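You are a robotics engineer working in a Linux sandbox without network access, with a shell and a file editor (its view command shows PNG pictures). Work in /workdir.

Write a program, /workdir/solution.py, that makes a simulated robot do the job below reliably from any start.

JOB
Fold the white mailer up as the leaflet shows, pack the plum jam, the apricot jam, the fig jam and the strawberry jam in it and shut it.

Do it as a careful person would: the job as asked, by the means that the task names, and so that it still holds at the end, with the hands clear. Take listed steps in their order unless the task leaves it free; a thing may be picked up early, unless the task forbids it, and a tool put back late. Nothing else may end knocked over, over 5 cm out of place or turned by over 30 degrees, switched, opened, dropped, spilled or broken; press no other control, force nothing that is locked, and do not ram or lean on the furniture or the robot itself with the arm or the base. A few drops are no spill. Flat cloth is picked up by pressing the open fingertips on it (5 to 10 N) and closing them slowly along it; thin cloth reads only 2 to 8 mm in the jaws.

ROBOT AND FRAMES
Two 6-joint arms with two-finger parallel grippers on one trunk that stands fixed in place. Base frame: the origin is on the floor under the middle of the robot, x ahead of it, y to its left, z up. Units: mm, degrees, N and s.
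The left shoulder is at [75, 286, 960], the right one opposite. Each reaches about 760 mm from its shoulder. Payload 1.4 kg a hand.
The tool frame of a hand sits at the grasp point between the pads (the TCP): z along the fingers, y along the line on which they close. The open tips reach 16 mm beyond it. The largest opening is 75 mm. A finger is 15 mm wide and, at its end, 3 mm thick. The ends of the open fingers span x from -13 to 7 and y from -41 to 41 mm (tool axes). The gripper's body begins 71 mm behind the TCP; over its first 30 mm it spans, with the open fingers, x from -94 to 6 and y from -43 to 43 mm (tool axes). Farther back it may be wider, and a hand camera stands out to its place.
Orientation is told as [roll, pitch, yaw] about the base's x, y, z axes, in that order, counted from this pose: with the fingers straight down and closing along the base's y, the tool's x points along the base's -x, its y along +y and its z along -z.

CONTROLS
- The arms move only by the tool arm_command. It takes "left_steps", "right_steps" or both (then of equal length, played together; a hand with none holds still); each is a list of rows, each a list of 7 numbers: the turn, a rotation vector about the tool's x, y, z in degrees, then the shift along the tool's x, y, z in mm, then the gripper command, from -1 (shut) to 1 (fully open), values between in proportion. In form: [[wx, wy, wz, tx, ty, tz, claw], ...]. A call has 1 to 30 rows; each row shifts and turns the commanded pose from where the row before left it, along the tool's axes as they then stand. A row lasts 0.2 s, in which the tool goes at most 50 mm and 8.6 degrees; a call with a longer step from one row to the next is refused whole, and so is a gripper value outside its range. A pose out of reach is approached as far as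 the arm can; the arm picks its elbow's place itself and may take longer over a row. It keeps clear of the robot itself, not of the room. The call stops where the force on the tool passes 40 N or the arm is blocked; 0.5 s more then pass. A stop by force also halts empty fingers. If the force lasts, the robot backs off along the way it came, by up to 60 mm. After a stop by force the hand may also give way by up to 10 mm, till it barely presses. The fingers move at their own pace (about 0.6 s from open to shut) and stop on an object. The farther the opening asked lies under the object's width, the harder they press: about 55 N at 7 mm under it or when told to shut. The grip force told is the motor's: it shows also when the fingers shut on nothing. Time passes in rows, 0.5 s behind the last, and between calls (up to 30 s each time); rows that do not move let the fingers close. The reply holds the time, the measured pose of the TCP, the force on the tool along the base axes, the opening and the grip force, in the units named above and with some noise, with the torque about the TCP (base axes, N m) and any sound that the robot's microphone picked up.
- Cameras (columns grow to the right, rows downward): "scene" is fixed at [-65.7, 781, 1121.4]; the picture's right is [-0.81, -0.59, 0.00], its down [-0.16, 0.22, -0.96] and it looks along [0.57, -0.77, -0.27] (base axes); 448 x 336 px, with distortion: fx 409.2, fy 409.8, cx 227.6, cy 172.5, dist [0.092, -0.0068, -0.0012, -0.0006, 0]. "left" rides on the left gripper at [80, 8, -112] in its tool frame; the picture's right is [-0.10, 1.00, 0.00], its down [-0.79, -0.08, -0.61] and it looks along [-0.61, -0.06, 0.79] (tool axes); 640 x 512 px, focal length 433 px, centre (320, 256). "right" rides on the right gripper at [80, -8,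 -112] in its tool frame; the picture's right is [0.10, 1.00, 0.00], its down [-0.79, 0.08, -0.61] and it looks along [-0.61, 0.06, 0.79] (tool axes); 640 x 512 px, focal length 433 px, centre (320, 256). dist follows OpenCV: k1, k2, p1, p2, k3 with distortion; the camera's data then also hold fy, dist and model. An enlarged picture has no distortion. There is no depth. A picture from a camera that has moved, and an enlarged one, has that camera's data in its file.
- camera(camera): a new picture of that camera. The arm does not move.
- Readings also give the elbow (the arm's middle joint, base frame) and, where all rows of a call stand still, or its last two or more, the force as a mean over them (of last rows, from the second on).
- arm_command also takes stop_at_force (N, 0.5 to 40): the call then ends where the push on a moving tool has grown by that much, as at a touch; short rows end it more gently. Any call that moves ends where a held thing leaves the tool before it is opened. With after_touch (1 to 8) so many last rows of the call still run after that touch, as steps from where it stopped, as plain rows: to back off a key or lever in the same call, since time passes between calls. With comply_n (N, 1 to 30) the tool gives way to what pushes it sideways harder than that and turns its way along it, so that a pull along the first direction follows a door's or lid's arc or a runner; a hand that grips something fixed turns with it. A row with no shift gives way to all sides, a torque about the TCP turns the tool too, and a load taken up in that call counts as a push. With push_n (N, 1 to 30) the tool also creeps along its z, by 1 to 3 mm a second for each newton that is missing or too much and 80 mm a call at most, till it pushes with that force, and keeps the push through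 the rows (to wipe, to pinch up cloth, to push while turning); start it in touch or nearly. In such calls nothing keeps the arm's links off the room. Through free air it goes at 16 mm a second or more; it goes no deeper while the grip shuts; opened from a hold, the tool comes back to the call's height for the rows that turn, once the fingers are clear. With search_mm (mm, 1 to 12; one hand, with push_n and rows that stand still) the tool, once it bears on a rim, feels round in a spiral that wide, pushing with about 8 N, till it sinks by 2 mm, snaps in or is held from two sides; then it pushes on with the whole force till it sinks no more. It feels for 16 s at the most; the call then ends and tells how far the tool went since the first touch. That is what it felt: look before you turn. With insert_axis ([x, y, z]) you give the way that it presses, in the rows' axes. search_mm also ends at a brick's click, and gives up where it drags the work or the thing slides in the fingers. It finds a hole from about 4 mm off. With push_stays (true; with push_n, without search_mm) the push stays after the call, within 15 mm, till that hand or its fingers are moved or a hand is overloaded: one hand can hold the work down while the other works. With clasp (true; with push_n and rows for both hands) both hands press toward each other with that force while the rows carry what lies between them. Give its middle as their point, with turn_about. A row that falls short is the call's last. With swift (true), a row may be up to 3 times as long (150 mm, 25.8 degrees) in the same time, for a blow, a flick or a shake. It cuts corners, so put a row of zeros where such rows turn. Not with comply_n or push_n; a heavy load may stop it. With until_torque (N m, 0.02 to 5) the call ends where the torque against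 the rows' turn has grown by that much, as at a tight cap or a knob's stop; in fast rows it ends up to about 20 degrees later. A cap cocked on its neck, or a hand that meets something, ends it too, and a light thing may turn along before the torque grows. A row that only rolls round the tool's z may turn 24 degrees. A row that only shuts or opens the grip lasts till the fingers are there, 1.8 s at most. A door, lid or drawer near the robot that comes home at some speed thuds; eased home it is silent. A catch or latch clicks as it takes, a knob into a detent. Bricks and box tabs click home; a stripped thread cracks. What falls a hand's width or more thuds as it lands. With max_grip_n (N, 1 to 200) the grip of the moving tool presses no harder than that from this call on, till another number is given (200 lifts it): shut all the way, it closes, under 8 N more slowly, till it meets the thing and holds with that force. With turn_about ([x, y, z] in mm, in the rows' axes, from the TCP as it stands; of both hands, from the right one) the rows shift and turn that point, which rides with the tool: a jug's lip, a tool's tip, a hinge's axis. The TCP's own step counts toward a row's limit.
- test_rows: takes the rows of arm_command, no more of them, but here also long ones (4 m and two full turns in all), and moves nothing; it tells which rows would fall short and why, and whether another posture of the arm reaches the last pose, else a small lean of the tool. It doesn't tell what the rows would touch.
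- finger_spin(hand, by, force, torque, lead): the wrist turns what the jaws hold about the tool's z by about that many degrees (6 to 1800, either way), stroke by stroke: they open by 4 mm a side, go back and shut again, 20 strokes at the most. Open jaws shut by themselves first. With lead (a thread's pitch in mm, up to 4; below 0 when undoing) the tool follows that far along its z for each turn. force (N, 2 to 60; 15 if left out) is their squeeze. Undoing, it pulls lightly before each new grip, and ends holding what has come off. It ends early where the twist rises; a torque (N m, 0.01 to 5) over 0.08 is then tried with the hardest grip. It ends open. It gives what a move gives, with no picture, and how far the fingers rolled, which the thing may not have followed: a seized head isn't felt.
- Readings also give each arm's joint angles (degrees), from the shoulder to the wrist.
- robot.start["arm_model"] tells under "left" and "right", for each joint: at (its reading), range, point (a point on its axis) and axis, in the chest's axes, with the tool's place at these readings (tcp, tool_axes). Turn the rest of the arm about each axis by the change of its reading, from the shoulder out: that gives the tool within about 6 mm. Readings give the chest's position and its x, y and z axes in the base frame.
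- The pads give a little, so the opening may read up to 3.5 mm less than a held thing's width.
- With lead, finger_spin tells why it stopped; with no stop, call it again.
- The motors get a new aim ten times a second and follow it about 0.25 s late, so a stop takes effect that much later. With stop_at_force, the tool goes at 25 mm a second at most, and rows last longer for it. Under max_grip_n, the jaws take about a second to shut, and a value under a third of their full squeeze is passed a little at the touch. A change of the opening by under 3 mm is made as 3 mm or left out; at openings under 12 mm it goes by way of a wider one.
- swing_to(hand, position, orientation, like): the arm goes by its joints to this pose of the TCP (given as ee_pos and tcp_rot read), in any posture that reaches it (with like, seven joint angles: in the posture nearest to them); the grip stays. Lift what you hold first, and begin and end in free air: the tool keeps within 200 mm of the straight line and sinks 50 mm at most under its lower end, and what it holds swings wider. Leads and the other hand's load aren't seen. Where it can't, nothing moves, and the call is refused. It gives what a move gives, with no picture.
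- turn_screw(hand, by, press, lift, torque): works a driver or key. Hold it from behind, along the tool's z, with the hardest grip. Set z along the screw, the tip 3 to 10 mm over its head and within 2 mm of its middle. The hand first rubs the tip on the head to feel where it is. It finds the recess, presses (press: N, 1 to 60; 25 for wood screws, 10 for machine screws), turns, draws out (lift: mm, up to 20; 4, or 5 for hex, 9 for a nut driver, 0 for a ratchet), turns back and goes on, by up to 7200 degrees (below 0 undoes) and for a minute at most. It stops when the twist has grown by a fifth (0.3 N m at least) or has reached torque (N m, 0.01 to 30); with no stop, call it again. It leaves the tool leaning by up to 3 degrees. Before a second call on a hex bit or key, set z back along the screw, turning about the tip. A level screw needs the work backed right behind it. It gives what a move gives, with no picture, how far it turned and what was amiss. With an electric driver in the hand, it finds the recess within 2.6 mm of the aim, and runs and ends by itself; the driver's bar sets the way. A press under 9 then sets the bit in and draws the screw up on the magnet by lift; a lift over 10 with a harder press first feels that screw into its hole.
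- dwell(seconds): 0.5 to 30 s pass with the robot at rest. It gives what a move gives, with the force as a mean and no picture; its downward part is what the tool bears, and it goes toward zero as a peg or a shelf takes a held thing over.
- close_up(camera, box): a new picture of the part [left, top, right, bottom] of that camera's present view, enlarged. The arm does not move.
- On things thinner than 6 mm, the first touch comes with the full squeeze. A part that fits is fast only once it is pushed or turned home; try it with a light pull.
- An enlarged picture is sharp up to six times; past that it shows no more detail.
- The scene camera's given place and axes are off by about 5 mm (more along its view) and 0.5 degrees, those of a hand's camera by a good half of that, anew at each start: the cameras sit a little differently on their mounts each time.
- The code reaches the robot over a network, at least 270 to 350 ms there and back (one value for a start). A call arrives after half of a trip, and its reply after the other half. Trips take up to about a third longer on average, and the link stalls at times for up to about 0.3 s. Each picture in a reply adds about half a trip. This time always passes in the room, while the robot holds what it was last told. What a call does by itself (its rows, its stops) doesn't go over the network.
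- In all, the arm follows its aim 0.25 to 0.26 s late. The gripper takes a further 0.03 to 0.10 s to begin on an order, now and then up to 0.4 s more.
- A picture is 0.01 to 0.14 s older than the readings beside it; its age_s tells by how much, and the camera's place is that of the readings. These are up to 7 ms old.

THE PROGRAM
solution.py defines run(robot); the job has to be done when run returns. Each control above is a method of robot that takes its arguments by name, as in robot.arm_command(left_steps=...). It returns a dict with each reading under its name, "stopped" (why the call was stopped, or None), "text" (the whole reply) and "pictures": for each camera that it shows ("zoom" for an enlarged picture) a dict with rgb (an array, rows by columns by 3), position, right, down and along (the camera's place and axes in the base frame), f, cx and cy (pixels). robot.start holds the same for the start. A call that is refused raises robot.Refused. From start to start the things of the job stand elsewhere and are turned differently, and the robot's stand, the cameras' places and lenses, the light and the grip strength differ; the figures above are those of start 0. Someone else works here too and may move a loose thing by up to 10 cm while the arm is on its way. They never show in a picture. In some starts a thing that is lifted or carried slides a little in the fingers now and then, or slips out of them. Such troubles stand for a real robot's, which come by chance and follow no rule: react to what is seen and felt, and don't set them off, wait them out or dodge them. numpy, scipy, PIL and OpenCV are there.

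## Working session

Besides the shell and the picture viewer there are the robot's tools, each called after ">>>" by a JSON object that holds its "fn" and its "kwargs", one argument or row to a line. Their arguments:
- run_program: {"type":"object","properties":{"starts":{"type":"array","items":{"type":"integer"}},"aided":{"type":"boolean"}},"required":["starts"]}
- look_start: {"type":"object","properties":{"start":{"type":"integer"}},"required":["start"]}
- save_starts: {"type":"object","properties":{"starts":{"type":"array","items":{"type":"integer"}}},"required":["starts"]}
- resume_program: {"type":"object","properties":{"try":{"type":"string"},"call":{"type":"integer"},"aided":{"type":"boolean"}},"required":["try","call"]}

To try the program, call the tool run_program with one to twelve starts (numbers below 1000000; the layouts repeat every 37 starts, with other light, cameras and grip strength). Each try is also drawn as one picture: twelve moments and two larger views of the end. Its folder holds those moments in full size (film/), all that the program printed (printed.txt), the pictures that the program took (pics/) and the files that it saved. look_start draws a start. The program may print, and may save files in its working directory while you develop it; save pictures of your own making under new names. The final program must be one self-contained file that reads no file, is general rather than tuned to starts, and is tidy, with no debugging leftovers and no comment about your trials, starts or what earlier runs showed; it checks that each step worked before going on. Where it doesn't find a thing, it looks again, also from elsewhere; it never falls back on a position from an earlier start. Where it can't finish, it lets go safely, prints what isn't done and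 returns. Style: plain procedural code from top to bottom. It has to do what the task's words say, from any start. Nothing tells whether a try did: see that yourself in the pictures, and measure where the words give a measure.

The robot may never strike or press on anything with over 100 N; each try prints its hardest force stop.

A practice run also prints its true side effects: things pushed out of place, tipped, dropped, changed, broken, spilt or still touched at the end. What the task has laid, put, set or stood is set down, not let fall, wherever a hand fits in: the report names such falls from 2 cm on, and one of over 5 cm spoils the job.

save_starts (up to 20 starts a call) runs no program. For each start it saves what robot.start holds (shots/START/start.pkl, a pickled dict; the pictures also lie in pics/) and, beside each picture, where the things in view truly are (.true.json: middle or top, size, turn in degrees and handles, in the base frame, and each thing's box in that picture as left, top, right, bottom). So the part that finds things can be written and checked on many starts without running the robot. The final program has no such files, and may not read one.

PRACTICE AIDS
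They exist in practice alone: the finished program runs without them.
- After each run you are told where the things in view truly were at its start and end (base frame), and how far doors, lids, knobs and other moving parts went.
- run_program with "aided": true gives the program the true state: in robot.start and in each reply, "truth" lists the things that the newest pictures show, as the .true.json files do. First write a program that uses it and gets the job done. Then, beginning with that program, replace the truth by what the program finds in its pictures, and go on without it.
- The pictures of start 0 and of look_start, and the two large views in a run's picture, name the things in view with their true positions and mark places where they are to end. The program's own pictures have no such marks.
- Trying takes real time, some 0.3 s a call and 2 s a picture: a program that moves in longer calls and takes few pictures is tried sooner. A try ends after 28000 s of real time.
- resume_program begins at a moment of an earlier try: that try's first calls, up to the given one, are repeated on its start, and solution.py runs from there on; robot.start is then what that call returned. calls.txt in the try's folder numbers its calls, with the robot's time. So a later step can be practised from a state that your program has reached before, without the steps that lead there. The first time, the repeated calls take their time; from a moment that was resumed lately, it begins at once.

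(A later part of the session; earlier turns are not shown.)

>>> {"fn": "run_program", "kwargs": {
  "starts": [35,0,2],
  "aided": true
}}

```text
start 35: the program ran to its end; ended at 1187 s after 451 calls; force stops 0; side effects: none; picture: runs/078_start35/film.png
truly, at the start (base frame, mm): white mailer middle [388.0, 149.0, 771.0], turned -86.0 degrees; plum jam middle [497.0, -108.0, 799.0], turned -120.0 degrees; white mailer inside top [392.0, 149.0, 773.0], turned -86.0 degrees; apricot jam middle [443.0, -167.0, 799.0], turned -144.0 degrees; fig jam middle [502.0, -221.0, 799.0], turned -120.0 degrees; strawberry jam middle [556.0, -162.0, 799.0], turned -144.0 degrees; white mailer front wall middle [300.0, 142.0, 771.0], turned to 0.0 degrees (shut 90.0, open 0.0); white mailer right front ear middle [309.0, 32.0, 771.0], turned to -0.0 degrees (shut 90.0, open 0.0); white mailer right inner wall middle [402.0, -40.0, 771.0], turned to 0.0 degrees (shut 90.0, open 0.0); white mailer right wall top middle [400.0, -6.0, 771.0], turned to 0.0 degrees (shut 90.0, open 0.0); white mailer right outer wall middle [397.0, 29.0, 771.0], turned to -0.0 degrees (shut 90.0, open 0.0); jam tray middle [499.0, -164.0, 776.0], turned -132.0 degrees; white mailer left front ear middle [293.0, 252.0, 771.0], turned to -0.0 degrees (shut 90.0, open 0.0); white mailer left outer wall middle [379.0, 268.0, 771.0], turned to -0.0 degrees (shut 90.0, open 0.0); white mailer back wall middle [477.0, 155.0, 771.0], turned to -0.0 degrees (shut 90.0, open 0.0); white mailer right back ear middle [484.0, 45.0, 771.0], turned to 0.0 degrees (shut 90.0, open 0.0)
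truly, at the end (base frame, mm): white mailer middle [426.0, 86.0, 771.0], turned -38.0 degrees; white mailer left wall top middle [359.0, 139.0, 835.0], turned to 81.8 degrees (shut 90.0, open 0.0); white mailer left lid wing middle [366.0, 135.0, 809.0], turned to 89.1 degrees (shut 90.0, open 0.0); white mailer left inner wall middle [362.0, 136.0, 804.0], turned to 97.5 degrees (shut 90.0, open 0.0); white mailer left outer wall middle [356.0, 141.0, 803.0], turned to 89.6 degrees (shut 90.0, open 0.0); white mailer lid middle [426.0, 87.0, 832.0], turned to 91.5 degrees (shut 90.0, open 0.0); white mailer back wall middle [461.0, 131.0, 803.0], turned to 90.9 degrees (shut 90.0, open 0.0); white mailer tuck flap middle [392.0, 43.0, 802.0], turned to 88.1 degrees (shut 90.0, open 0.0); white mailer front wall middle [390.0, 41.0, 803.0], turned to 89.3 degrees (shut 90.0, open 0.0); white mailer right wall top middle [493.0, 34.0, 835.0], turned to 82.7 degrees (shut 90.0, open 0.0); white mailer right inner wall middle [490.0, 36.0, 804.0], turned to 96.6 degrees (shut 90.0, open 0.0); white mailer right outer wall middle [496.0, 32.0, 803.0], turned to 89.6 degrees (shut 90.0, open 0.0); jam tray middle [499.0, -164.0, 776.0], turned -132.0 degrees
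truly, parts that move: white mailer front wall turns from 90 (shut) to 0 (open) degrees: 0 at the start, 0 to 157.4 on the way, 89.3 at the end; white mailer right front ear turns from 90 (shut) to 0 (open) degrees: -0 at the start, -58.1 to 166.5 on the way, 89.5 at the end; white mailer right inner wall turns from 90 (shut) to 0 (open) degrees: 0 at the start, 0 to 128.3 on the way, 96.6 at the end; white mailer right wall top turns from 90 (shut) to 0 (open) degrees: 0 at the start, -0.2 to 85.4 on the way, 82.7 at the end; white mailer right outer wall turns from 90 (shut) to 0 (open) degrees: -0 at the start, -0.1 to 90.4 on the way, 89.6 at the end; white mailer left front ear turns from 90 (shut) to 0 (open) degrees: -0 at the start, -58.1 to 167.5 on the way, 89.5 at the end; white mailer left outer wall turns from 90 (shut) to 0 (open) degrees: -0 at the start, -0.2 to 90.1 on the way, 89.6 at the end; white mailer back wall turns from 90 (shut) to 0 (open) degrees: -0 at the start, -0.1 to 160.8 on the way, 90.9 at the end

start 0: the program ran to its end; ended at 1229 s after 449 calls; force stops 0; side effects: none; picture: runs/078_start0/film.png
truly, at the start (base frame, mm): white mailer middle [382.0, 237.0, 771.0], turned -131.0 degrees; plum jam middle [530.0, -301.0, 799.0], turned 123.0 degrees; white mailer inside top [386.0, 234.0, 773.0], turned -131.0 degrees; apricot jam middle [502.0, -226.0, 799.0], turned 99.0 degrees; fig jam middle [427.0, -255.0, 799.0], turned 123.0 degrees; strawberry jam middle [456.0, -330.0, 799.0], turned 99.0 degrees; white mailer right inner wall middle [259.0, 93.0, 771.0], turned to 0.0 degrees (shut 90.0, open 0.0); white mailer right wall top middle [282.0, 119.0, 771.0], turned to -0.0 degrees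 (shut 90.0, open 0.0); white mailer right outer wall middle [304.0, 146.0, 771.0], turned to -0.0 degrees (shut 90.0, open 0.0); white mailer right back ear middle [377.0, 96.0, 771.0], turned to -0.0 degrees (shut 90.0, open 0.0); white mailer right front ear middle [244.0, 210.0, 771.0], turned to -0.0 degrees (shut 90.0, open 0.0); white mailer right lid wing middle [451.0, 46.0, 771.0], turned to 0.0 degrees (shut 90.0, open 0.0); white mailer back wall middle [450.0, 179.0, 771.0], turned to -0.0 degrees (shut 90.0, open 0.0); white mailer front wall middle [315.0, 295.0, 771.0], turned to 0.0 degrees (shut 90.0, open 0.0); white mailer lid middle [516.0, 122.0, 771.0], turned to 0.0 degrees (shut 90.0, open 0.0); white mailer tuck flap middle [580.0, 68.0, 771.0], turned to 0.0 degrees (shut 90.0, open 0.0)
truly, at the end (base frame, mm): white mailer left wall top middle [353.0, 151.0, 835.0], turned to 89.7 degrees (shut 90.0, open 0.0); white mailer left lid wing middle [360.0, 147.0, 809.0], turned to 89.1 degrees (shut 90.0, open 0.0); white mailer left outer wall middle [351.0, 154.0, 803.0], turned to 89.6 degrees (shut 90.0, open 0.0); white mailer lid middle [416.0, 94.0, 832.0], turned to 91.2 degrees (shut 90.0, open 0.0); white mailer back wall middle [455.0, 135.0, 803.0], turned to 91.2 degrees (shut 90.0, open 0.0); white mailer tuck flap middle [379.0, 53.0, 802.0], turned to 88.4 degrees (shut 90.0, open 0.0); white mailer front wall middle [376.0, 51.0, 803.0], turned to 89.2 degrees (shut 90.0, open 0.0); white mailer right wall top middle [478.0, 35.0, 835.0], turned to 84.5 degrees (shut 90.0, open 0.0); white mailer right inner wall middle [476.0, 38.0, 804.0], turned to 94.8 degrees (shut 90.0, open 0.0); white mailer right outer wall middle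 [481.0, 33.0, 803.0], turned to 89.6 degrees (shut 90.0, open 0.0); jam tray middle [479.0, -278.0, 776.0], turned 111.0 degrees
truly, parts that move: white mailer right inner wall turns from 90 (shut) to 0 (open) degrees: 0 at the start, 0 to 131.3 on the way, 94.8 at the end; white mailer right wall top turns from 90 (shut) to 0 (open) degrees: -0 at the start, -0.1 to 89.7 on the way, 84.5 at the end; white mailer right outer wall turns from 90 (shut) to 0 (open) degrees: -0 at the start, -0.1 to 90.4 on the way, 89.6 at the end; white mailer right back ear turns from 90 (shut) to 0 (open) degrees: -0 at the start, -40.7 to 172 on the way, 89.5 at the end; white mailer right front ear turns from 90 (shut) to 0 (open) degrees: -0 at the start, -59.7 to 167.4 on the way, 89.5 at the end; white mailer right lid wing turns from 90 (shut) to 0 (open) degrees: 0 at the start, 0 to 165.7 on the way, 90.8 at the end; white mailer back wall turns from 90 (shut) to 0 (open) degrees: -0 at the start, -0.1 to 160.9 on the way, 91.2 at the end; white mailer front wall turns from 90 (shut) to 0 (open) degrees: 0 at the start, 0 to 158.1 on the way, 89.2 at the end

start 2: the program ran to its end; ended at 1173 s after 441 calls; force stops 0; side effects: none; picture: runs/078_start2/film.png
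truly, at the start (base frame, mm): white mailer middle [453.0, 226.0, 771.0], turned -94.0 degrees; plum jam middle [527.0, -218.0, 799.0], turned 12.0 degrees; white mailer inside top [457.0, 226.0, 773.0], turned -94.0 degrees; apricot jam middle [607.0, -218.0, 799.0], turned -12.0 degrees; fig jam middle [607.0, -138.0, 799.0], turned 12.0 degrees; strawberry jam middle [527.0, -138.0, 799.0], turned -12.0 degrees; white mailer right front ear middle [358.0, 122.0, 771.0], turned to -0.0 degrees (shut 90.0, open 0.0); white mailer front wall middle [365.0, 232.0, 771.0], turned to 0.0 degrees (shut 90.0, open 0.0); white mailer right wall top middle [443.0, 71.0, 771.0], turned to 0.0 degrees (shut 90.0, open 0.0); white mailer right outer wall middle [445.0, 106.0, 771.0], turned to -0.0 degrees (shut 90.0, open 0.0); white mailer right inner wall middle [440.0, 37.0, 771.0], turned to 0.0 degrees (shut 90.0, open 0.0); white mailer left front ear middle [373.0, 342.0, 771.0], turned to -0.0 degrees (shut 90.0, open 0.0); white mailer right back ear middle [533.0, 110.0, 771.0], turned to -0.0 degrees (shut 90.0, open 0.0); white mailer back wall middle [542.0, 220.0, 771.0], turned to -0.0 degrees (shut 90.0, open 0.0); white mailer left outer wall middle [461.0, 345.0, 771.0], turned to -0.0 degrees (shut 90.0, open 0.0); white mailer left wall top middle [464.0, 380.0, 771.0], turned to 0.0 degrees (shut 90.0, open 0.0)
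truly, at the end (base frame, mm): white mailer middle [425.0, 96.0, 771.0], turned -39.0 degrees; plum jam middle [527.0, -218.0, 799.0], turned 12.0 degrees; white mailer inside top [428.0, 99.0, 773.0], turned -39.0 degrees; apricot jam middle [607.0, -218.0, 799.0], turned -12.0 degrees; fig jam middle [421.0, 143.0, 796.0], turned 67.0 degrees; strawberry jam middle [527.0, -138.0, 799.0], turned -12.0 degrees; white mailer left wall top middle [359.0, 150.0, 835.0], turned to 84.3 degrees (shut 90.0, open 0.0); white mailer left lid wing middle [426.0, 232.0, 871.0], turned to 69.2 degrees (shut 90.0, open 0.0); white mailer left inner wall middle [362.0, 147.0, 804.0], turned to 95.0 degrees (shut 90.0, open 0.0); white mailer left outer wall middle [357.0, 152.0, 803.0], turned to 89.6 degrees (shut 90.0, open 0.0); white mailer lid middle [496.0, 183.0, 850.0], turned to -72.7 degrees (shut 90.0, open 0.0); white mailer back wall middle [462.0, 141.0, 803.0], turned to 89.2 degrees (shut 90.0, open 0.0); white mailer front wall middle [389.0, 51.0, 803.0], turned to 89.9 degrees (shut 90.0, open 0.0); white mailer tuck flap middle [527.0, 222.0, 894.0], turned to 81.4 degrees (shut 90.0, open 0.0); white mailer right wall top middle [492.0, 42.0, 835.0], turned to 76.9 degrees (shut 90.0, open 0.0); white mailer right lid wing middle [554.0, 128.0, 873.0], turned to 83.8 degrees (shut 90.0, open 0.0)
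truly, parts that move: white mailer right front ear turns from 90 (shut) to 0 (open) degrees: -0 at the start, -57.1 to 166.7 on the way, 89.5 at the end; white mailer front wall turns from 90 (shut) to 0 (open) degrees: 0 at the start, 0 to 157.2 on the way, 89.9 at the end; white mailer right wall top turns from 90 (shut) to 0 (open) degrees: 0 at the start, -0.1 to 80.7 on the way, 76.9 at the end; white mailer right outer wall turns from 90 (shut) to 0 (open) degrees: -0 at the start, -0.1 to 90.4 on the way, 89.7 at the end; white mailer right inner wall turns from 90 (shut) to 0 (open) degrees: 0 at the start, 0 to 130.4 on the way, 102.2 at the end; white mailer left front ear turns from 90 (shut) to 0 (open) degrees: -0 at the start, -57.1 to 166.1 on the way, 89.5 at the end; white mailer right back ear turns from 90 (shut) to 0 (open) degrees: -0 at the start, -40.8 to 171.4 on the way, 89.5 at the end; white mailer back wall turns from 90 (shut) to 0 (open) degrees: -0 at the start, -0.1 to 161.1 on the way, 89.2 at the end
Stopped because not all the jars are in the mailer. Not done: packing the jars, shutting the lid.
```

View /workdir/runs/078_start35/film.png

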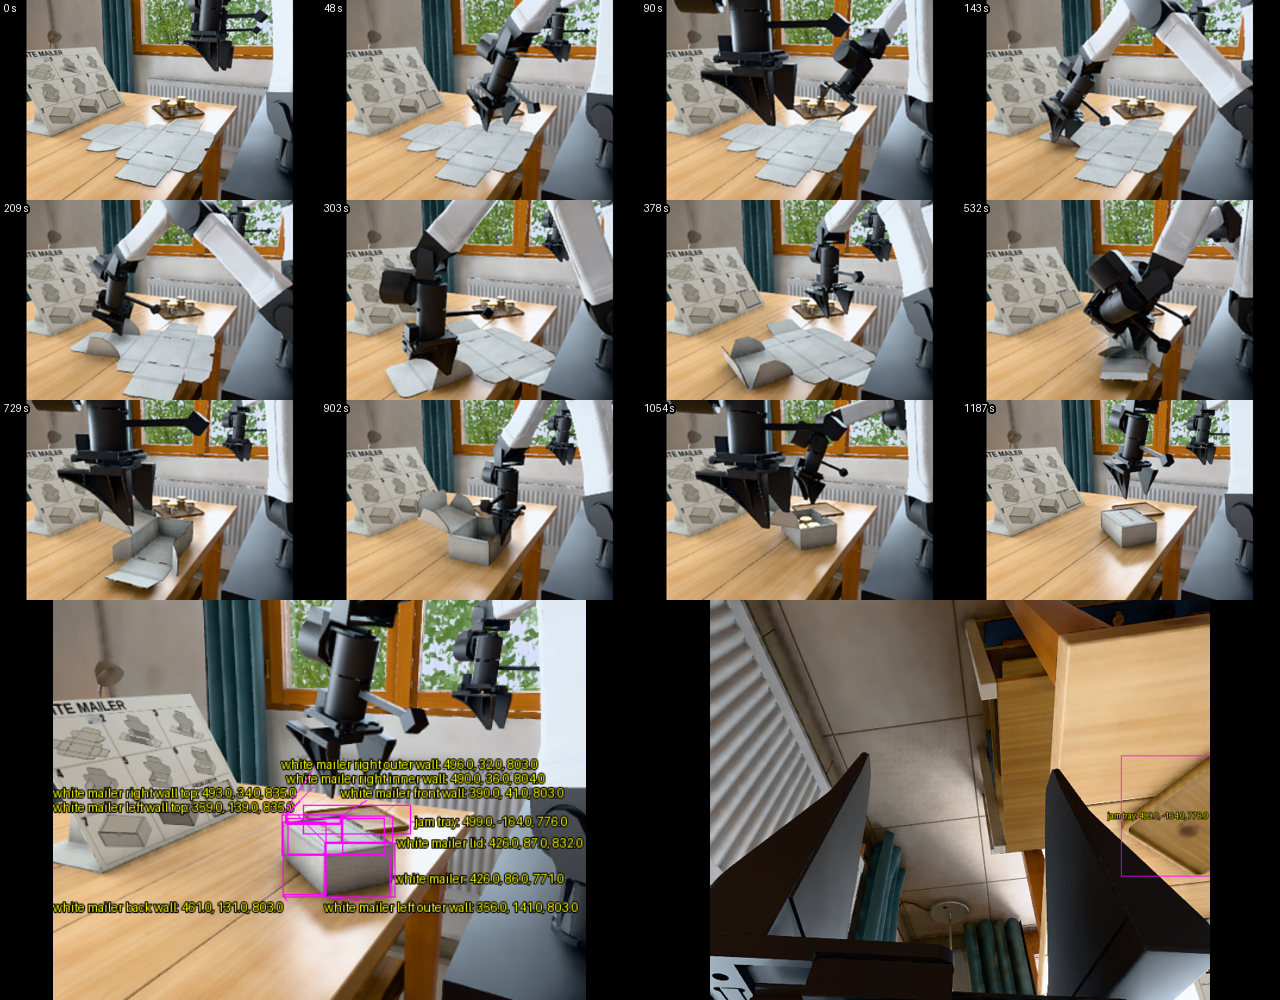

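```bash
cd /workdir && ls runs/078_start35 | grep -v pkl; grep -E "==|!!|WRONG|FAILED|lids|edge" runs/078_start35/log.txt | cut -c1-200
```

```text
calls.txt
film
film.png
log.txt
pics
printed.txt
solution.py
  edge 309.109761142949
== 38 t94 find_jars 4 [388. 154.   4.]
  lids 41 [ 442. -166.] [ 500. -218.] [ 551. -161.] true [ 497. -108.  799.] [ 443. -167.  799.] [ 502. -221.  799.] [ 556. -162.  799.]
  lids 43 [ 441. -168.] [ 492. -113.] true [ 497. -108.  799.] [ 443. -167.  799.] [ 502. -221.  799.] [ 556. -162.  799.]
== 43 t107 fold_up [388. 154.   4.]
== 43 t107 lift_flap l 12 [-1, -25] wL 0 [388. 154.   4.]
== 51 t133 fold_flap l 12 [-1, -30] wL [391. 162.   4.]
== 59 t157 lift_flap l 12 [1, 35] wR 0 [393. 164.   8.]
== 67 t181 drag [365 195  12] [394. 158.   9.]
== 74 t198 fold_flap l 11 [1, 20] wR [366. 196.  12.]
== 81 t221 press_flap l 13 [1, 15] wR [366. 194.  13.]
== 87 t238 lift_flap l 14 [-1, 0] iL 0 [368. 198.  12.]
== 94 t261 lift_flap l 14 [1, 5] iR 0 [360. 202.  12.]
== 102 t285 drag [360 185  62] [362. 197.  12.]
== 109 t306 lift_flap l 14 [-1, 0] tuck 0 [357. 186.  62.]
== 116 t330 fold_flap l 14 [-1, 0] tuck [358. 187.  62.]
== 123 t352 lift_flap l 14 [1, 0] front 0 [354. 183.  61.]
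== 131 t378 lift_flap l 11 [1, 0] front 1 [353. 183.  60.]
== 138 t400 fold_flap l 14 [1, 0] front [351. 181.  60.]
== 145 t421 raise_front_wall 0 [352. 185.  61.]
== 145 t421 hold_down l 13 [(85, 50), -69, -99, 10] [352. 185.  61.]
== 162 t467 raise_back_wall 0 [355. 186.  62.]
== 162 t467 drag [390 160  22] [355. 186.  62.]
== 171 t493 hold_down r 14 [(-23, 8), 0, 0, 30] [384. 165.  23.]
  fit 178 l [0.98]  moved [-5. -1.  1.] off [1. 8. 0.] front=89~2/80WRONG feL=-40~15/-33
  fit 192 l [0.57, 0.56, 0.56]  moved [ 1. -0. -0.] off [-2.  7. -0.] front=89~2/80WRONG back=81~1/81 lid=-74~1/-73 feL=-40~15/-33 beL=-39~1/-38 wL=77~1/70WRONG beR=-38~15/1?
== 192 t560 close_side right 0 [389. 166.  23.]
== 192 t560 drag [375 195   0] [389. 166.  23.]
== 199 t580 hold_down l 14 [(0, 62), 90, -90, 25] [375. 195.   0.]
== 203 t596 fold_ear r 14 [-1, 0, 0, 44] [377. 194.   1.]
  fit 213 r [0.82]  moved [-1.  1. -0.] off [-2.  3.  0.] feR=97~3/90WRONG beR=-39~7/-39?
== 213 t623 fold_ear r 12 [-1, -15, 0, 40] [376. 191.   0.]
  fit 222 r [0.78]  moved [-15.  -3.   1.] off [ 1.  3. -0.] beR=100~3/94WRONG
== 222 t646 roll_over r 14 25 [385. 192.   4.]
== 232 t673 latch right [384. 192.   4.]
   !! 244 heard: click, click
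== 255 t724 close_side left 0 [386. 193.   4.]
== 255 t724 grip_wall r 13 46 [386. 193.   4.]
== 261 t744 fold_ear l 14 [1, 0, 0, 44] [383. 192.   4.]
== 270 t766 fold_ear l 14 [1, 5, 0, 44] [378. 192.   5.]
== 279 t789 roll_over l 14 25 [386. 195.   5.]
== 287 t813 latch left [385. 197.   5.]
   !! 312 heard: click, click
  fit 317 r [0.73]  moved [-1.  2. -1.] off [-5.  6.  1.] oL=90~30/90? tL=90~2/82WRONG
  fit 319 r [0.88]  moved [-2.  2. -1.] off [-4.  4.  0.] oL=94~1/90? tL=90~2/82WRONG
== 319 t878 pack [388. 192.   3.]
== 319 t878 drag [414.1 100.   52. ] [388. 192.   3.]
== 329 t910 pack_jar 0 [408.  96.  50.]
  lids 333 [ 552. -158.] true [ 497. -108.  799.] [ 443. -167.  799.] [ 502. -221.  799.] [ 556. -162.  799.]
  lids 348 [413. 147.] true [ 497. -108.  799.] [ 443. -167.  799.] [ 502. -221.  799.] [418. 141. 796.]
== 348 t951 pack_jar 1 [410.  98.  51.]
  lids 350 [ 493. -103.] true [ 497. -108.  799.] [ 443. -167.  799.] [ 502. -221.  799.] [418. 141. 796.]
  lids 367 [465. 108.] true [470. 102. 796.] [ 443. -167.  799.] [ 502. -221.  799.] [421. 143. 796.]
== 367 t984 pack_jar 2 [415. 106.  48.]
  lids 369 [ 499. -218.] true [470. 102. 796.] [ 443. -167.  799.] [ 502. -221.  799.] [421. 143. 796.]
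  lids 386 [387. 116.] true [470. 102. 796.] [ 443. -167.  799.] [391. 110. 796.] [421. 143. 796.]
== 386 t1020 pack_jar 3 [418. 108.  50.]
  lids 388 [ 440. -164.] true [470. 102. 796.] [ 443. -167.  799.] [391. 110. 796.] [421. 143. 796.]
  lids 405 [437.  73.] true [470. 102. 796.] [440.  68. 796.] [391. 110. 796.] [421. 143. 796.]
== 405 t1054 shut [419. 107.  51.]
== 409 t1067 square_wing 1 0 [420. 107.  51.]
== 419 t1096 shut_lid 0 [416. 105.  48.]
  fit 435 l [0.84]  moved [13. 11. -0.] off [-0.  5. -0.] lid=115~16/92 tuck=74~2/88WRONG
  fit 437 l [0.93]  moved [-1.  1.  2.] off [3. 5. 0.] lid=113~13/92 tuck=74~2/88WRONG
  fit 440 l [0.82]  moved [-0.  1.  0.] off [ 3.  5. -0.] lid=113~13/92 tuck=74~2/88WRONG
  fit 442 l [0.52, 0.51, 0.51]  moved [1. 4. 0.] off [ 5.  2. -0.] lid=118~12/92 tuck=74~2/88WRONG
  fit 444 l [0.91]  moved [ 0. -5.  1.] off [ 2.  4. -0.] lid=127~10/92 tuck=74~2/88WRONG
  fit 449 l [0.93]  moved [ 0. -0. -0.] off [ 3.  5. -0.] lid=123~9/92 tuck=74~2/88WRONG
   !! UPSET 449 the mailer cannot be made out in ['run', 'shut', 'until', 'shut_lid', 'survey']
== 449 t1182 recover [429.  91.  52.]
  fit 451 l [0.86]  moved [ 1. -2. -0.] off [-0.  5. -0.] lid=122~8/92 tuck=74~2/88WRONG
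== end 451 1186.1 wL=89 lid=92 tuck=88 B[426.  86.  52.]
```

```bash
cd /workdir && grep -E "==|!!|WRONG|FAILED|lids|edge" runs/078_start0/log.txt | cut -c1-170 | sed 's/true.*//' ; echo; grep -E "==|!!|WRONG|FAILED|lids|edge" runs/078_start2/log.txt | cut -c1-190 | sed 's/true.*//'
```

```text
  edge 220.0
== 38 t95 find_jars 4 [366. 246. -39.]
  lids 41 [ 455. -314.] [ 425. -240.] [ 497. -210.] 
  lids 43 [ 424. -244.] [ 454. -314.] [ 524. -284.] 
== 43 t108 fold_up [366. 246. -39.]
== 43 t108 lift_flap l 13 [-1, -20] wL 0 [366. 246. -39.]
== 51 t135 fold_flap l 13 [-1, -20] wL [376. 248. -40.]
== 58 t158 drag [365 195  12] [376. 246. -39.]
== 65 t175 press_flap l 13 [-1, -15] wL [358. 199.  11.]
== 71 t192 lift_flap l 12 [1, 25] wR 0 [360. 198.  12.]
== 78 t217 drag [350 235   4] [366. 183.  12.]
== 85 t232 fold_flap l 10 [1, 10] wR [351. 233.   4.]
== 93 t257 drag [365 195  12] [394. 218.   7.]
   !! UPSET 96 the mailer has been moved in ['raise_flap', 'until', 'stroke', 'placed_for', 'drag', 'approach']
== 96 t263 recover [348. 233.   6.]
== 99 t272 press_flap l 13 [1, 10] wR [343. 231.   6.]
== 105 t292 lift_flap l 14 [-1, 0] iL 0 [353. 231.   5.]
== 112 t314 lift_flap l 14 [1, 0] iR 0 [346. 232.   6.]
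== 120 t339 drag [360 185  62] [345. 228.   6.]
== 127 t360 lift_flap l 14 [-1, 0] tuck 0 [358. 184.  61.]
== 134 t384 fold_flap l 14 [-1, 0] tuck [358. 183.  61.]
  fit 141 l [0.76]  moved [-6.  4.  1.] off [-11.  11.   2.] tuck=88~0/79WRONG
== 141 t405 lift_flap l 14 [1, 0] front 0 [359. 187.  60.]
== 149 t432 lift_flap l 14 [1, 0] front 1 [356. 189.  59.]
== 156 t453 fold_flap l 14 [1, 0] front [354. 188.  59.]
== 163 t474 raise_front_wall 0 [341. 174.  65.]
== 163 t474 drag [390 160  22] [341. 174.  65.]
== 170 t490 hold_down l 13 [(85, 50), -33, -63, 10] [387. 161.  22.]
  fit 172 l [0.84]  moved [-3.  4.  1.] off [-13.   9.   1.] tuck=84~1/78WRONG
== 187 t536 raise_back_wall 0 [392. 159.  23.]
== 187 t536 hold_down r 14 [(-23, 8), 0, 0, 30] [392. 159.  23.]
  fit 193 l [0.98]  moved [-5.  1. -0.] off [-7. 13.  1.] front=93~2/82WRONG feL=-32~4/-36 feR=-40~15/-36
   !! 198 stopped in row 7 (left hand): the arm was blocked; the commanded pose is now the measured one
   !! UPSET 198 the arm was stopped in ['fold_up', 'until', 'raise_back_wall', 'drive']
== 198 t572 recover [397. 162.  22.]
  fit 207 l [0.55, 0.38, 0.32]  moved [ 2. -1.  2.] off [-8. 11.  2.] front=94~2/81WRONG back=37~2/36 lid=-19~2/-19 feL=-32~4/-36 beL=-38~15/1 wL=69~1/70 feR=-40~15/-36 b
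== 207 t597 raise_back_wall 1 [396. 162.  23.]
== 207 t597 hold_down r 14 [(-23, 8), 0, 0, 30] [396. 162.  23.]
== 228 t668 close_side right 0 [393. 161.  23.]
== 228 t668 drag [390 195   0] [393. 161.  23.]
== 235 t690 hold_down l 14 [(0, 62), 90, -90, 25] [392. 196.  -1.]
== 239 t707 fold_ear r 14 [-1, 0, 0, 44] [393. 195.   1.]
  fit 249 r [0.8]  moved [ 1.  0. -0.] off [-14.   8.   2.] feR=98~3/92WRONG beR=-44~4/-39?
== 249 t734 fold_ear r 12 [-1, -15, 0, 44] [392. 193.   1.]
== 260 t762 roll_over r 14 25 [401. 196.   4.]
== 270 t789 latch right [398. 195.   4.]
   !! 282 heard: click, click
== 293 t841 close_side left 0 [401. 195.   4.]
== 293 t841 grip_wall r 13 46 [401. 195.   4.]
== 299 t861 fold_ear l 14 [1, 0, 0, 44] [400. 197.   3.]
== 308 t884 fold_ear l 13 [1, 10, 0, 44] [395. 195.   5.]
== 317 t906 roll_over l 14 25 [401. 197.   4.]
== 325 t931 latch left [401. 199.   4.]
   !! 331 heard: click, click
== 336 t958 pack [404. 196.   4.]
== 336 t958 drag [400 100  52] [404. 196.   4.]
== 346 t989 pack_jar 0 [396.  97.  51.]
  lids 350 [ 526. -285.] 
  lids 367 [402. 153.] 
== 367 t1035 pack_jar 1 [401. 101.  51.]
  lids 369 [ 496. -214.] 
  lids 383 [455. 110.] 
== 383 t1068 pack_jar 2 [405. 108.  48.]
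  lids 386 [ 451. -314.] 
  lids 403 [374. 121.] 
== 403 t1108 pack_jar 3 [407. 110.  50.]
  lids 405 [ 421. -243.] 
  lids 422 [420.  77.] 
== 422 t1144 shut [407. 109.  50.]
== 426 t1157 square_wing 1 0 [406. 108.  50.]
== 435 t1186 shut_lid 0 [406. 111.  49.]
  fit 449 l [0.93]  moved [ 8. -2.  0.] off [-10.  12.   2.] lid=128~4/91WRONG tuck=79~2/88WRONG
== end 449 1228.2 lid=91 tuck=88 wL=89 B[416.  93.  47.]

  edge 328.0
== 38 t92 find_jars 4 [457. 233.  -3.]
  lids 41 [ 530. -209.] [ 606. -130.] [ 608. -209.] [ 528. -131.] 
== 41 t102 fold_up [457. 233.  -3.]
== 41 t102 lift_flap l 12 [-1, -30] wL 0 [457. 233.  -3.]
== 49 t130 fold_flap l 12 [-1, -30] wL [460. 238.  -4.]
== 57 t153 press_flap l 12 [-1, -30] wL [461. 238.  -4.]
== 66 t176 lift_flap l 12 [1, 35] wR 0 [461. 237.  -4.]
== 73 t198 drag [380 195  57] [463. 234.  -4.]
== 81 t220 fold_flap l 13 [1, 10] wR [375. 197.  56.]
== 92 t253 drag [385 200   8] [375. 200.  54.]
== 99 t272 lift_flap l 14 [-1, 0] iL 0 [384. 195.  10.]
== 106 t293 lift_flap l 14 [1, 5] iR 0 [379. 201.   9.]
== 114 t317 drag [373. 185.  62.] [380. 196.   8.]
== 121 t336 lift_flap l 14 [-1, -5] tuck 0 [376. 190.  62.]
== 127 t355 lift_flap l 14 [-1, -5] tuck 1 [378. 189.  62.]
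== 134 t376 fold_flap l 14 [-1, 0] tuck [377. 190.  62.]
== 145 t405 lift_flap l 14 [1, 0] front 0 [379. 196.  63.]
== 152 t428 fold_flap l 14 [1, 0] front [380. 194.  63.]
== 160 t450 raise_front_wall 0 [377. 192.  66.]
== 160 t450 drag [390 160  22] [377. 192.  66.]
== 168 t467 hold_down l 13 [(85, 50), -34, -64, 10] [391. 160.  23.]
== 185 t512 raise_back_wall 0 [393. 162.  23.]
== 185 t512 hold_down r 14 [(-23, 8), 0, 0, 30] [393. 162.  23.]
  fit 191 l [0.89]  moved [-2. -3. -0.] off [8. 8. 1.] front=94~2/81WRONG feR=-40~15/-34
  fit 205 l [0.61]  moved [ 3. -0. -0.] off [4. 6. 1.] front=92~1/81WRONG back=82~1/82 lid=-76~1/-75 beL=-39~1/-38 wL=68~1/68 feR=-40~15/-34? beR=-38~15/0?
== 205 t574 close_side right 0 [392. 162.  23.]
== 205 t574 drag [390 195   0] [392. 162.  23.]
== 212 t594 hold_down l 14 [(0, 62), 90, -90, 25] [391. 193.   1.]
== 216 t609 fold_ear r 14 [-1, 0, 0, 44] [391. 193.   1.]
  fit 226 r [0.76]  moved [-1. -0. -2.] off [3. 1. 1.] feR=97~4/90WRONG beR=-45~4/-39?
== 226 t636 fold_ear r 11 [-1, -15, 5, 48] [391. 191.   1.]
== 237 t663 roll_over r 14 25 [396. 194.   3.]
== 247 t688 latch right [393. 193.   4.]
   !! 258 heard: click, click
  fit 265 l [1.0]  moved [-3. -1. -1.] off [4. 3. 1.] oR=90~30/90? tR=90~2/80WRONG
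  fit 269 l [0.77]  moved [-1. -1.  1.] off [5. 3. 1.] oR=91~1/90 tR=90~2/80WRONG iR=90~2/99WRONG
== 269 t738 close_side left 0 [396. 194.   3.]
== 269 t738 grip_wall r 13 46 [396. 194.   3.]
== 275 t757 fold_ear l 14 [1, 0, 0, 44] [396. 196.   3.]
== 284 t780 fold_ear l 13 [1, 10, 0, 44] [391. 195.   5.]
== 293 t802 roll_over l 14 25 [397. 196.   4.]
== 305 t832 latch left [396. 198.   4.]
   !! 326 heard: click, click
== 335 t890 pack [396. 196.   3.]
== 335 t890 drag [433. 100.  52.] [396. 196.   3.]
== 345 t921 pack_jar 0 [430.  98.  53.]
  lids 349 [ 610. -133.] 
  lids 363 [425. 149.] 
== 363 t960 pack_jar 1 [432. 102.  52.]
  lids 365 
   !! UPSET 365 the jar is no longer there in ['run', 'run', 'pack', 'until', 'pack_jar']
== 365 t965 recover [432. 102.  52.]
== 369 t977 pack_jar 2 [431. 102.  52.]
== 369 t977 find_jars 3 [431. 102.  52.]
  lids 372 [ 527. -136.] [ 528. -214.] [ 605. -212.] 
  lids 374 
   !! UPSET 374 the jar is no longer there in ['run', 'run', 'pack', 'until', 'pack_jar']
== 374 t989 recover [431. 102.  52.]
== 378 t1001 pack_jar 3 [432. 102.  52.]
== 378 t1001 find_jars 3 [432. 102.  52.]
  lids 381 [ 527. -136.] [ 528. -212.] [ 605. -212.] 
  lids 383 
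   !! UPSET 383 the jar is no longer there in ['run', 'run', 'pack', 'until', 'pack_jar']
== 383 t1013 recover [432. 102.  52.]
== 387 t1025 pack_jar 4 [433. 102.  53.]
== 387 t1025 find_jars 3 [433. 102.  53.]
  lids 390 [ 527. -136.] [ 528. -214.] [ 605. -212.] 
  lids 392 
   !! UPSET 392 the jar is no longer there in ['run', 'run', 'pack', 'until', 'pack_jar']
== 392 t1037 recover [433. 102.  53.]
== 396 t1049 pack_jar 5 [432. 102.  52.]
== 396 t1049 find_jars 3 [432. 102.  52.]
  lids 399 [ 527. -137.] [ 528. -214.] [ 605. -212.] 
  lids 401 
   !! UPSET 401 the jar is no longer there in ['run', 'run', 'pack', 'until', 'pack_jar']
== 401 t1062 recover [432. 102.  52.]
== 405 t1074 pack_jar 6 [432. 103.  52.]
== 405 t1074 find_jars 3 [432. 103.  52.]
  lids 408 [ 527. -136.] [ 528. -214.] [ 605. -212.] 
  lids 410 
   !! UPSET 410 the jar is no longer there in ['run', 'run', 'pack', 'until', 'pack_jar']
== 410 t1086 recover [432. 103.  52.]
== 414 t1098 pack_jar 7 [432. 103.  52.]
== 414 t1098 find_jars 3 [432. 103.  52.]
  lids 417 [ 527. -136.] [ 528. -214.] [ 605. -212.] 
  lids 419 
   !! UPSET 419 the jar is no longer there in ['run', 'run', 'pack', 'until', 'pack_jar']
== 419 t1111 recover [432. 103.  52.]
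== 423 t1123 pack_jar 8 [432. 102.  52.]
== 423 t1123 find_jars 3 [432. 102.  52.]
  lids 426 [ 527. -136.] [ 527. -214.] [ 605. -212.] 
  lids 428 
   !! UPSET 428 the jar is no longer there in ['run', 'run', 'pack', 'until', 'pack_jar']
== 428 t1136 recover [432. 102.  52.]
== 432 t1148 pack_jar 9 [432. 102.  53.]
== 432 t1148 find_jars 3 [432. 102.  53.]
  lids 435 [ 527. -136.] [ 527. -214.] [ 605. -212.] 
  lids 437 
   !! UPSET 437 the jar is no longer there in ['run', 'run', 'pack', 'until', 'pack_jar']
== 437 t1160 recover [432. 102.  53.]
   !! UNFINISHED 441 not all the jars are in the mailer
== end 441 1172.0 wL=69 lid=-73 tuck=81 B[425.  96.  51.]
```

```bash
cd /workdir && for k in 35 0 2; do ls -l --time-style=full-iso runs/078_start$k/{solution.py,film.png,log.txt} runs/078_start$k/pics | awk '{print $7,$9}' | sed -n '1,3p;7p;$p'; done; du -sh runs; df -h /workdir | tail -1; cat dev/vtest.py dev/views.py
```

```text
00:00:00.000000000 runs/078_start35/film.png
22:31:38.882381340 runs/078_start35/log.txt
22:15:27.730738883 runs/078_start35/solution.py
00:00:00.000000000 000_left.json
00:00:00.000000000 506_left.png
00:00:00.000000000 runs/078_start0/film.png
22:32:17.674379598 runs/078_start0/log.txt
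22:15:27.467995000 runs/078_start0/solution.py
00:00:00.000000000 000_left.json
00:00:00.000000000 504_left.png
00:00:00.000000000 runs/078_start2/film.png
22:30:47.742383637 runs/078_start2/log.txt
22:15:27.956069207 runs/078_start2/solution.py
00:00:00.000000000 000_left.json
00:00:00.000000000 496_left.png
1.3G	runs
/dev/vda        252G  2.9G   79G   4% /
import sys,time; sys.path.insert(0,'/workdir/dev')
from views import *
np.set_printoptions(precision=1,suppress=True,linewidth=200)
def nm(k): return k if isinstance(k,str) else ''.join(w[0] for w in k[0].split())+'.LR'[k[1]]
def tip(v):
    p,R=chain(v.hand,v.q+joint_error(S.x,v.hand,v.load,v.way))[:2]; o,A=box_frame(S.x); return (p+(TIP+50)*R[:,2]-o)@A
rng=np.random.default_rng(0); bad=[]; E=[]
for f in sys.argv[1:]:
    v,tb,tf,T=load(f); x0,P0=S.x.copy(),S.P.copy(); r0=fit_view(v); t0=tip(v); ref=S.x.copy()
    e=outline(S.x,v); cnt={n:int((e.panel==k).sum()) for k,n in enumerate(PANELS)}
    out=[]
    for trial in range(2):
        S.x,S.P=x0.copy(),P0.copy(); S.x[BOX]+=rng.normal(0,[7,7,2.5]); doubt(BOX,[7,7,2.5])
        big=[n for n in CREASES if cnt[n]>12 and (abs(ref[FOLD[n]])>10 or n in ('tuck','front',('wing',1),('wing',-1)))]
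        for n in CREASES:
            if abs(ref[FOLD[n]])>5: expect(FOLD[n],ref[FOLD[n]]+rng.normal(0,3),4)
        w=big[rng.integers(len(big))] if big else None
        if w: expect(FOLD[w],ref[FOLD[w]]+rng.uniform(-45,45),30)
        r=fit_view(v); d=tip(v)-t0; fe=fold(w)-ref[FOLD[w]] if w else 0; E.append((np.linalg.norm(d),abs(fe)))
        out.append(f'{r:.2f} {d} {nm(w) if w else ""} {fe:.0f}±{np.sqrt(S.P[FOLD[w],FOLD[w]]) if w else 0:.0f}')
        if np.linalg.norm(d)>3.5 or abs(fe)>5: bad.append(overlay(v,f[5:8]+f[-8:-4]+' '+(nm(w) if w else ''))); print(f[5:8],f[-8:-4],f'{r0:.2f}',out[-1])
E=np.array(E); print(len(E),'pos',np.percentile(E[:,0],[50,80,90,95]),'fold',np.percentile(E[:,1],[50,80,90,95]))
if bad: sheet(bad[:12],4,490)
"""montage of saved views: views.py cols width overlay files..."""
import sys,pickle,glob,os
exec(''.join(open(f).read() for f in sorted(glob.glob('/workdir/src/[a-y]_*.py'))))
def load(f):
    d,x,P,tb,tf,T=pickle.load(open(f,'rb'))
    S.x,S.P=x,P
    d.setdefault('other',np.zeros((0,4)))
    return prepared(SimpleNamespace(**d)),tb,tf,T
def overlay(v,label=''):
    im=v.rgb[:400].copy(); e=outline(S.x,v)
    if len(e.at):
        c=contrast_along(v,e,np.arange(-2,2.1)).max(1)
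        for a,n,k in zip(e.at,e.normal,c): cv2.line(im,tuple(np.int32(a*8+.5)),tuple(np.int32((a+4*n)*8+.5)),(0,160,0) if k>.35 else (255,0,0),2,cv2.LINE_AA,3)
    cv2.putText(im,label,(5,25),0,.8,(0,0,255),2); return im
def sheet(ims,cols,w,out='/workdir/pics/m.png'):
    ims=[cv2.resize(i,(w,int(i.shape[0]*w/i.shape[1])),interpolation=cv2.INTER_AREA) for i in ims]
    while len(ims)%cols: ims.append(ims[0]*0)
    cv2.imwrite(out,np.vstack([np.hstack(ims[k:k+cols]) for k in range(0,len(ims),cols)])[...,::-1])
if __name__=='__main__':
    ims=[]
    for f in sys.argv[3:]:
        v=load(f)[0]; im=v.rgb[:420].copy(); cv2.putText(im,os.path.basename(f)[:-4]+v.hand[0],(5,25),0,.9,(255,0,0),2); ims.append(im)
    sheet(ims,int(sys.argv[1]),int(sys.argv[2]))
```

```bash
cd /workdir && ls runs/078_start2/pics | sed -n '1,400p' | grep png | tr '\n' ' ' | cut -c1-1500; cat dev/mont.py
```

```text
000_left.png 000_right.png 000_scene.png 006_left.png 009_left.png 011_left.png 014_left.png 017_left.png 019_left.png 022_left.png 024_left.png 027_left.png 030_left.png 037_right.png 040_right.png 042_right.png 045_right.png 048_right.png 050_right.png 054_right.png 058_left.png 065_left.png 068_left.png 076_left.png 079_left.png 085_left.png 087_left.png 090_left.png 096_left.png 099_left.png 106_left.png 108_left.png 116_left.png 119_left.png 122_left.png 127_left.png 130_left.png 136_left.png 139_left.png 145_left.png 147_left.png 153_left.png 155_left.png 160_left.png 162_left.png 168_left.png 170_left.png 177_left.png 180_left.png 183_left.png 188_left.png 190_left.png 197_left.png 200_left.png 206_left.png 208_left.png 213_right.png 224_right.png 228_right.png 231_left.png 246_left.png 249_left.png 254_left.png 257_left.png 262_right.png 269_right.png 271_right.png 279_right.png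 281_right.png 283_right.png 311_left.png 315_left.png 319_right.png 324_left.png 331_left.png 333_left.png 341_left.png 343_left.png 381_right.png 385_right.png 390_left.png 395_left.png 399_right.png 405_right.png 414_right.png 416_right.png 420_left.png 423_right.png 426_right.png 430_left.png 433_right.png 435_right.png 439_left.png 442_right.png 444_right.png 449_left.png 452_right.png 454_right.png 458_left.png 461_right.png 463_right.png 468_left.png 471_right.png 473_right.png 477_left.png 480_right.png 482_right.png 486_left.png 489_right.png 492_right.png 496_left.png 
import sys,glob
from PIL import Image, ImageDraw
def mont(fs,out,cols=3,w=None):
    ims=[Image.open(f).convert('RGB') for f in fs]
    w=w or max(i.size[0] for i in ims)
    ims=[i.resize((w,int(i.size[1]*w/i.size[0])),Image.LANCZOS) for i in ims]
    h=max(i.size[1] for i in ims)
    W=Image.new('RGB',(w*min(cols,len(ims)),h*((len(ims)+cols-1)//cols)))
    for k,(i,f) in enumerate(zip(ims,fs)):
        ImageDraw.Draw(i).text((3,3),f.split('/')[-1],fill=(255,0,0)); W.paste(i,(w*(k%cols),h*(k//cols)))
    W.save(out)
if __name__=='__main__':
    cols=int(sys.argv[1]); w=int(sys.argv[2]); mont(sys.argv[3:],'/workdir/pics/m.png',cols,w)
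```

```bash
cd /workdir && python3 dev/views.py 3 520 runs/078_start2/v{349,365,374}.pkl runs/078_start35/v{435,437,444}.pkl
```

```text
(no output)
```

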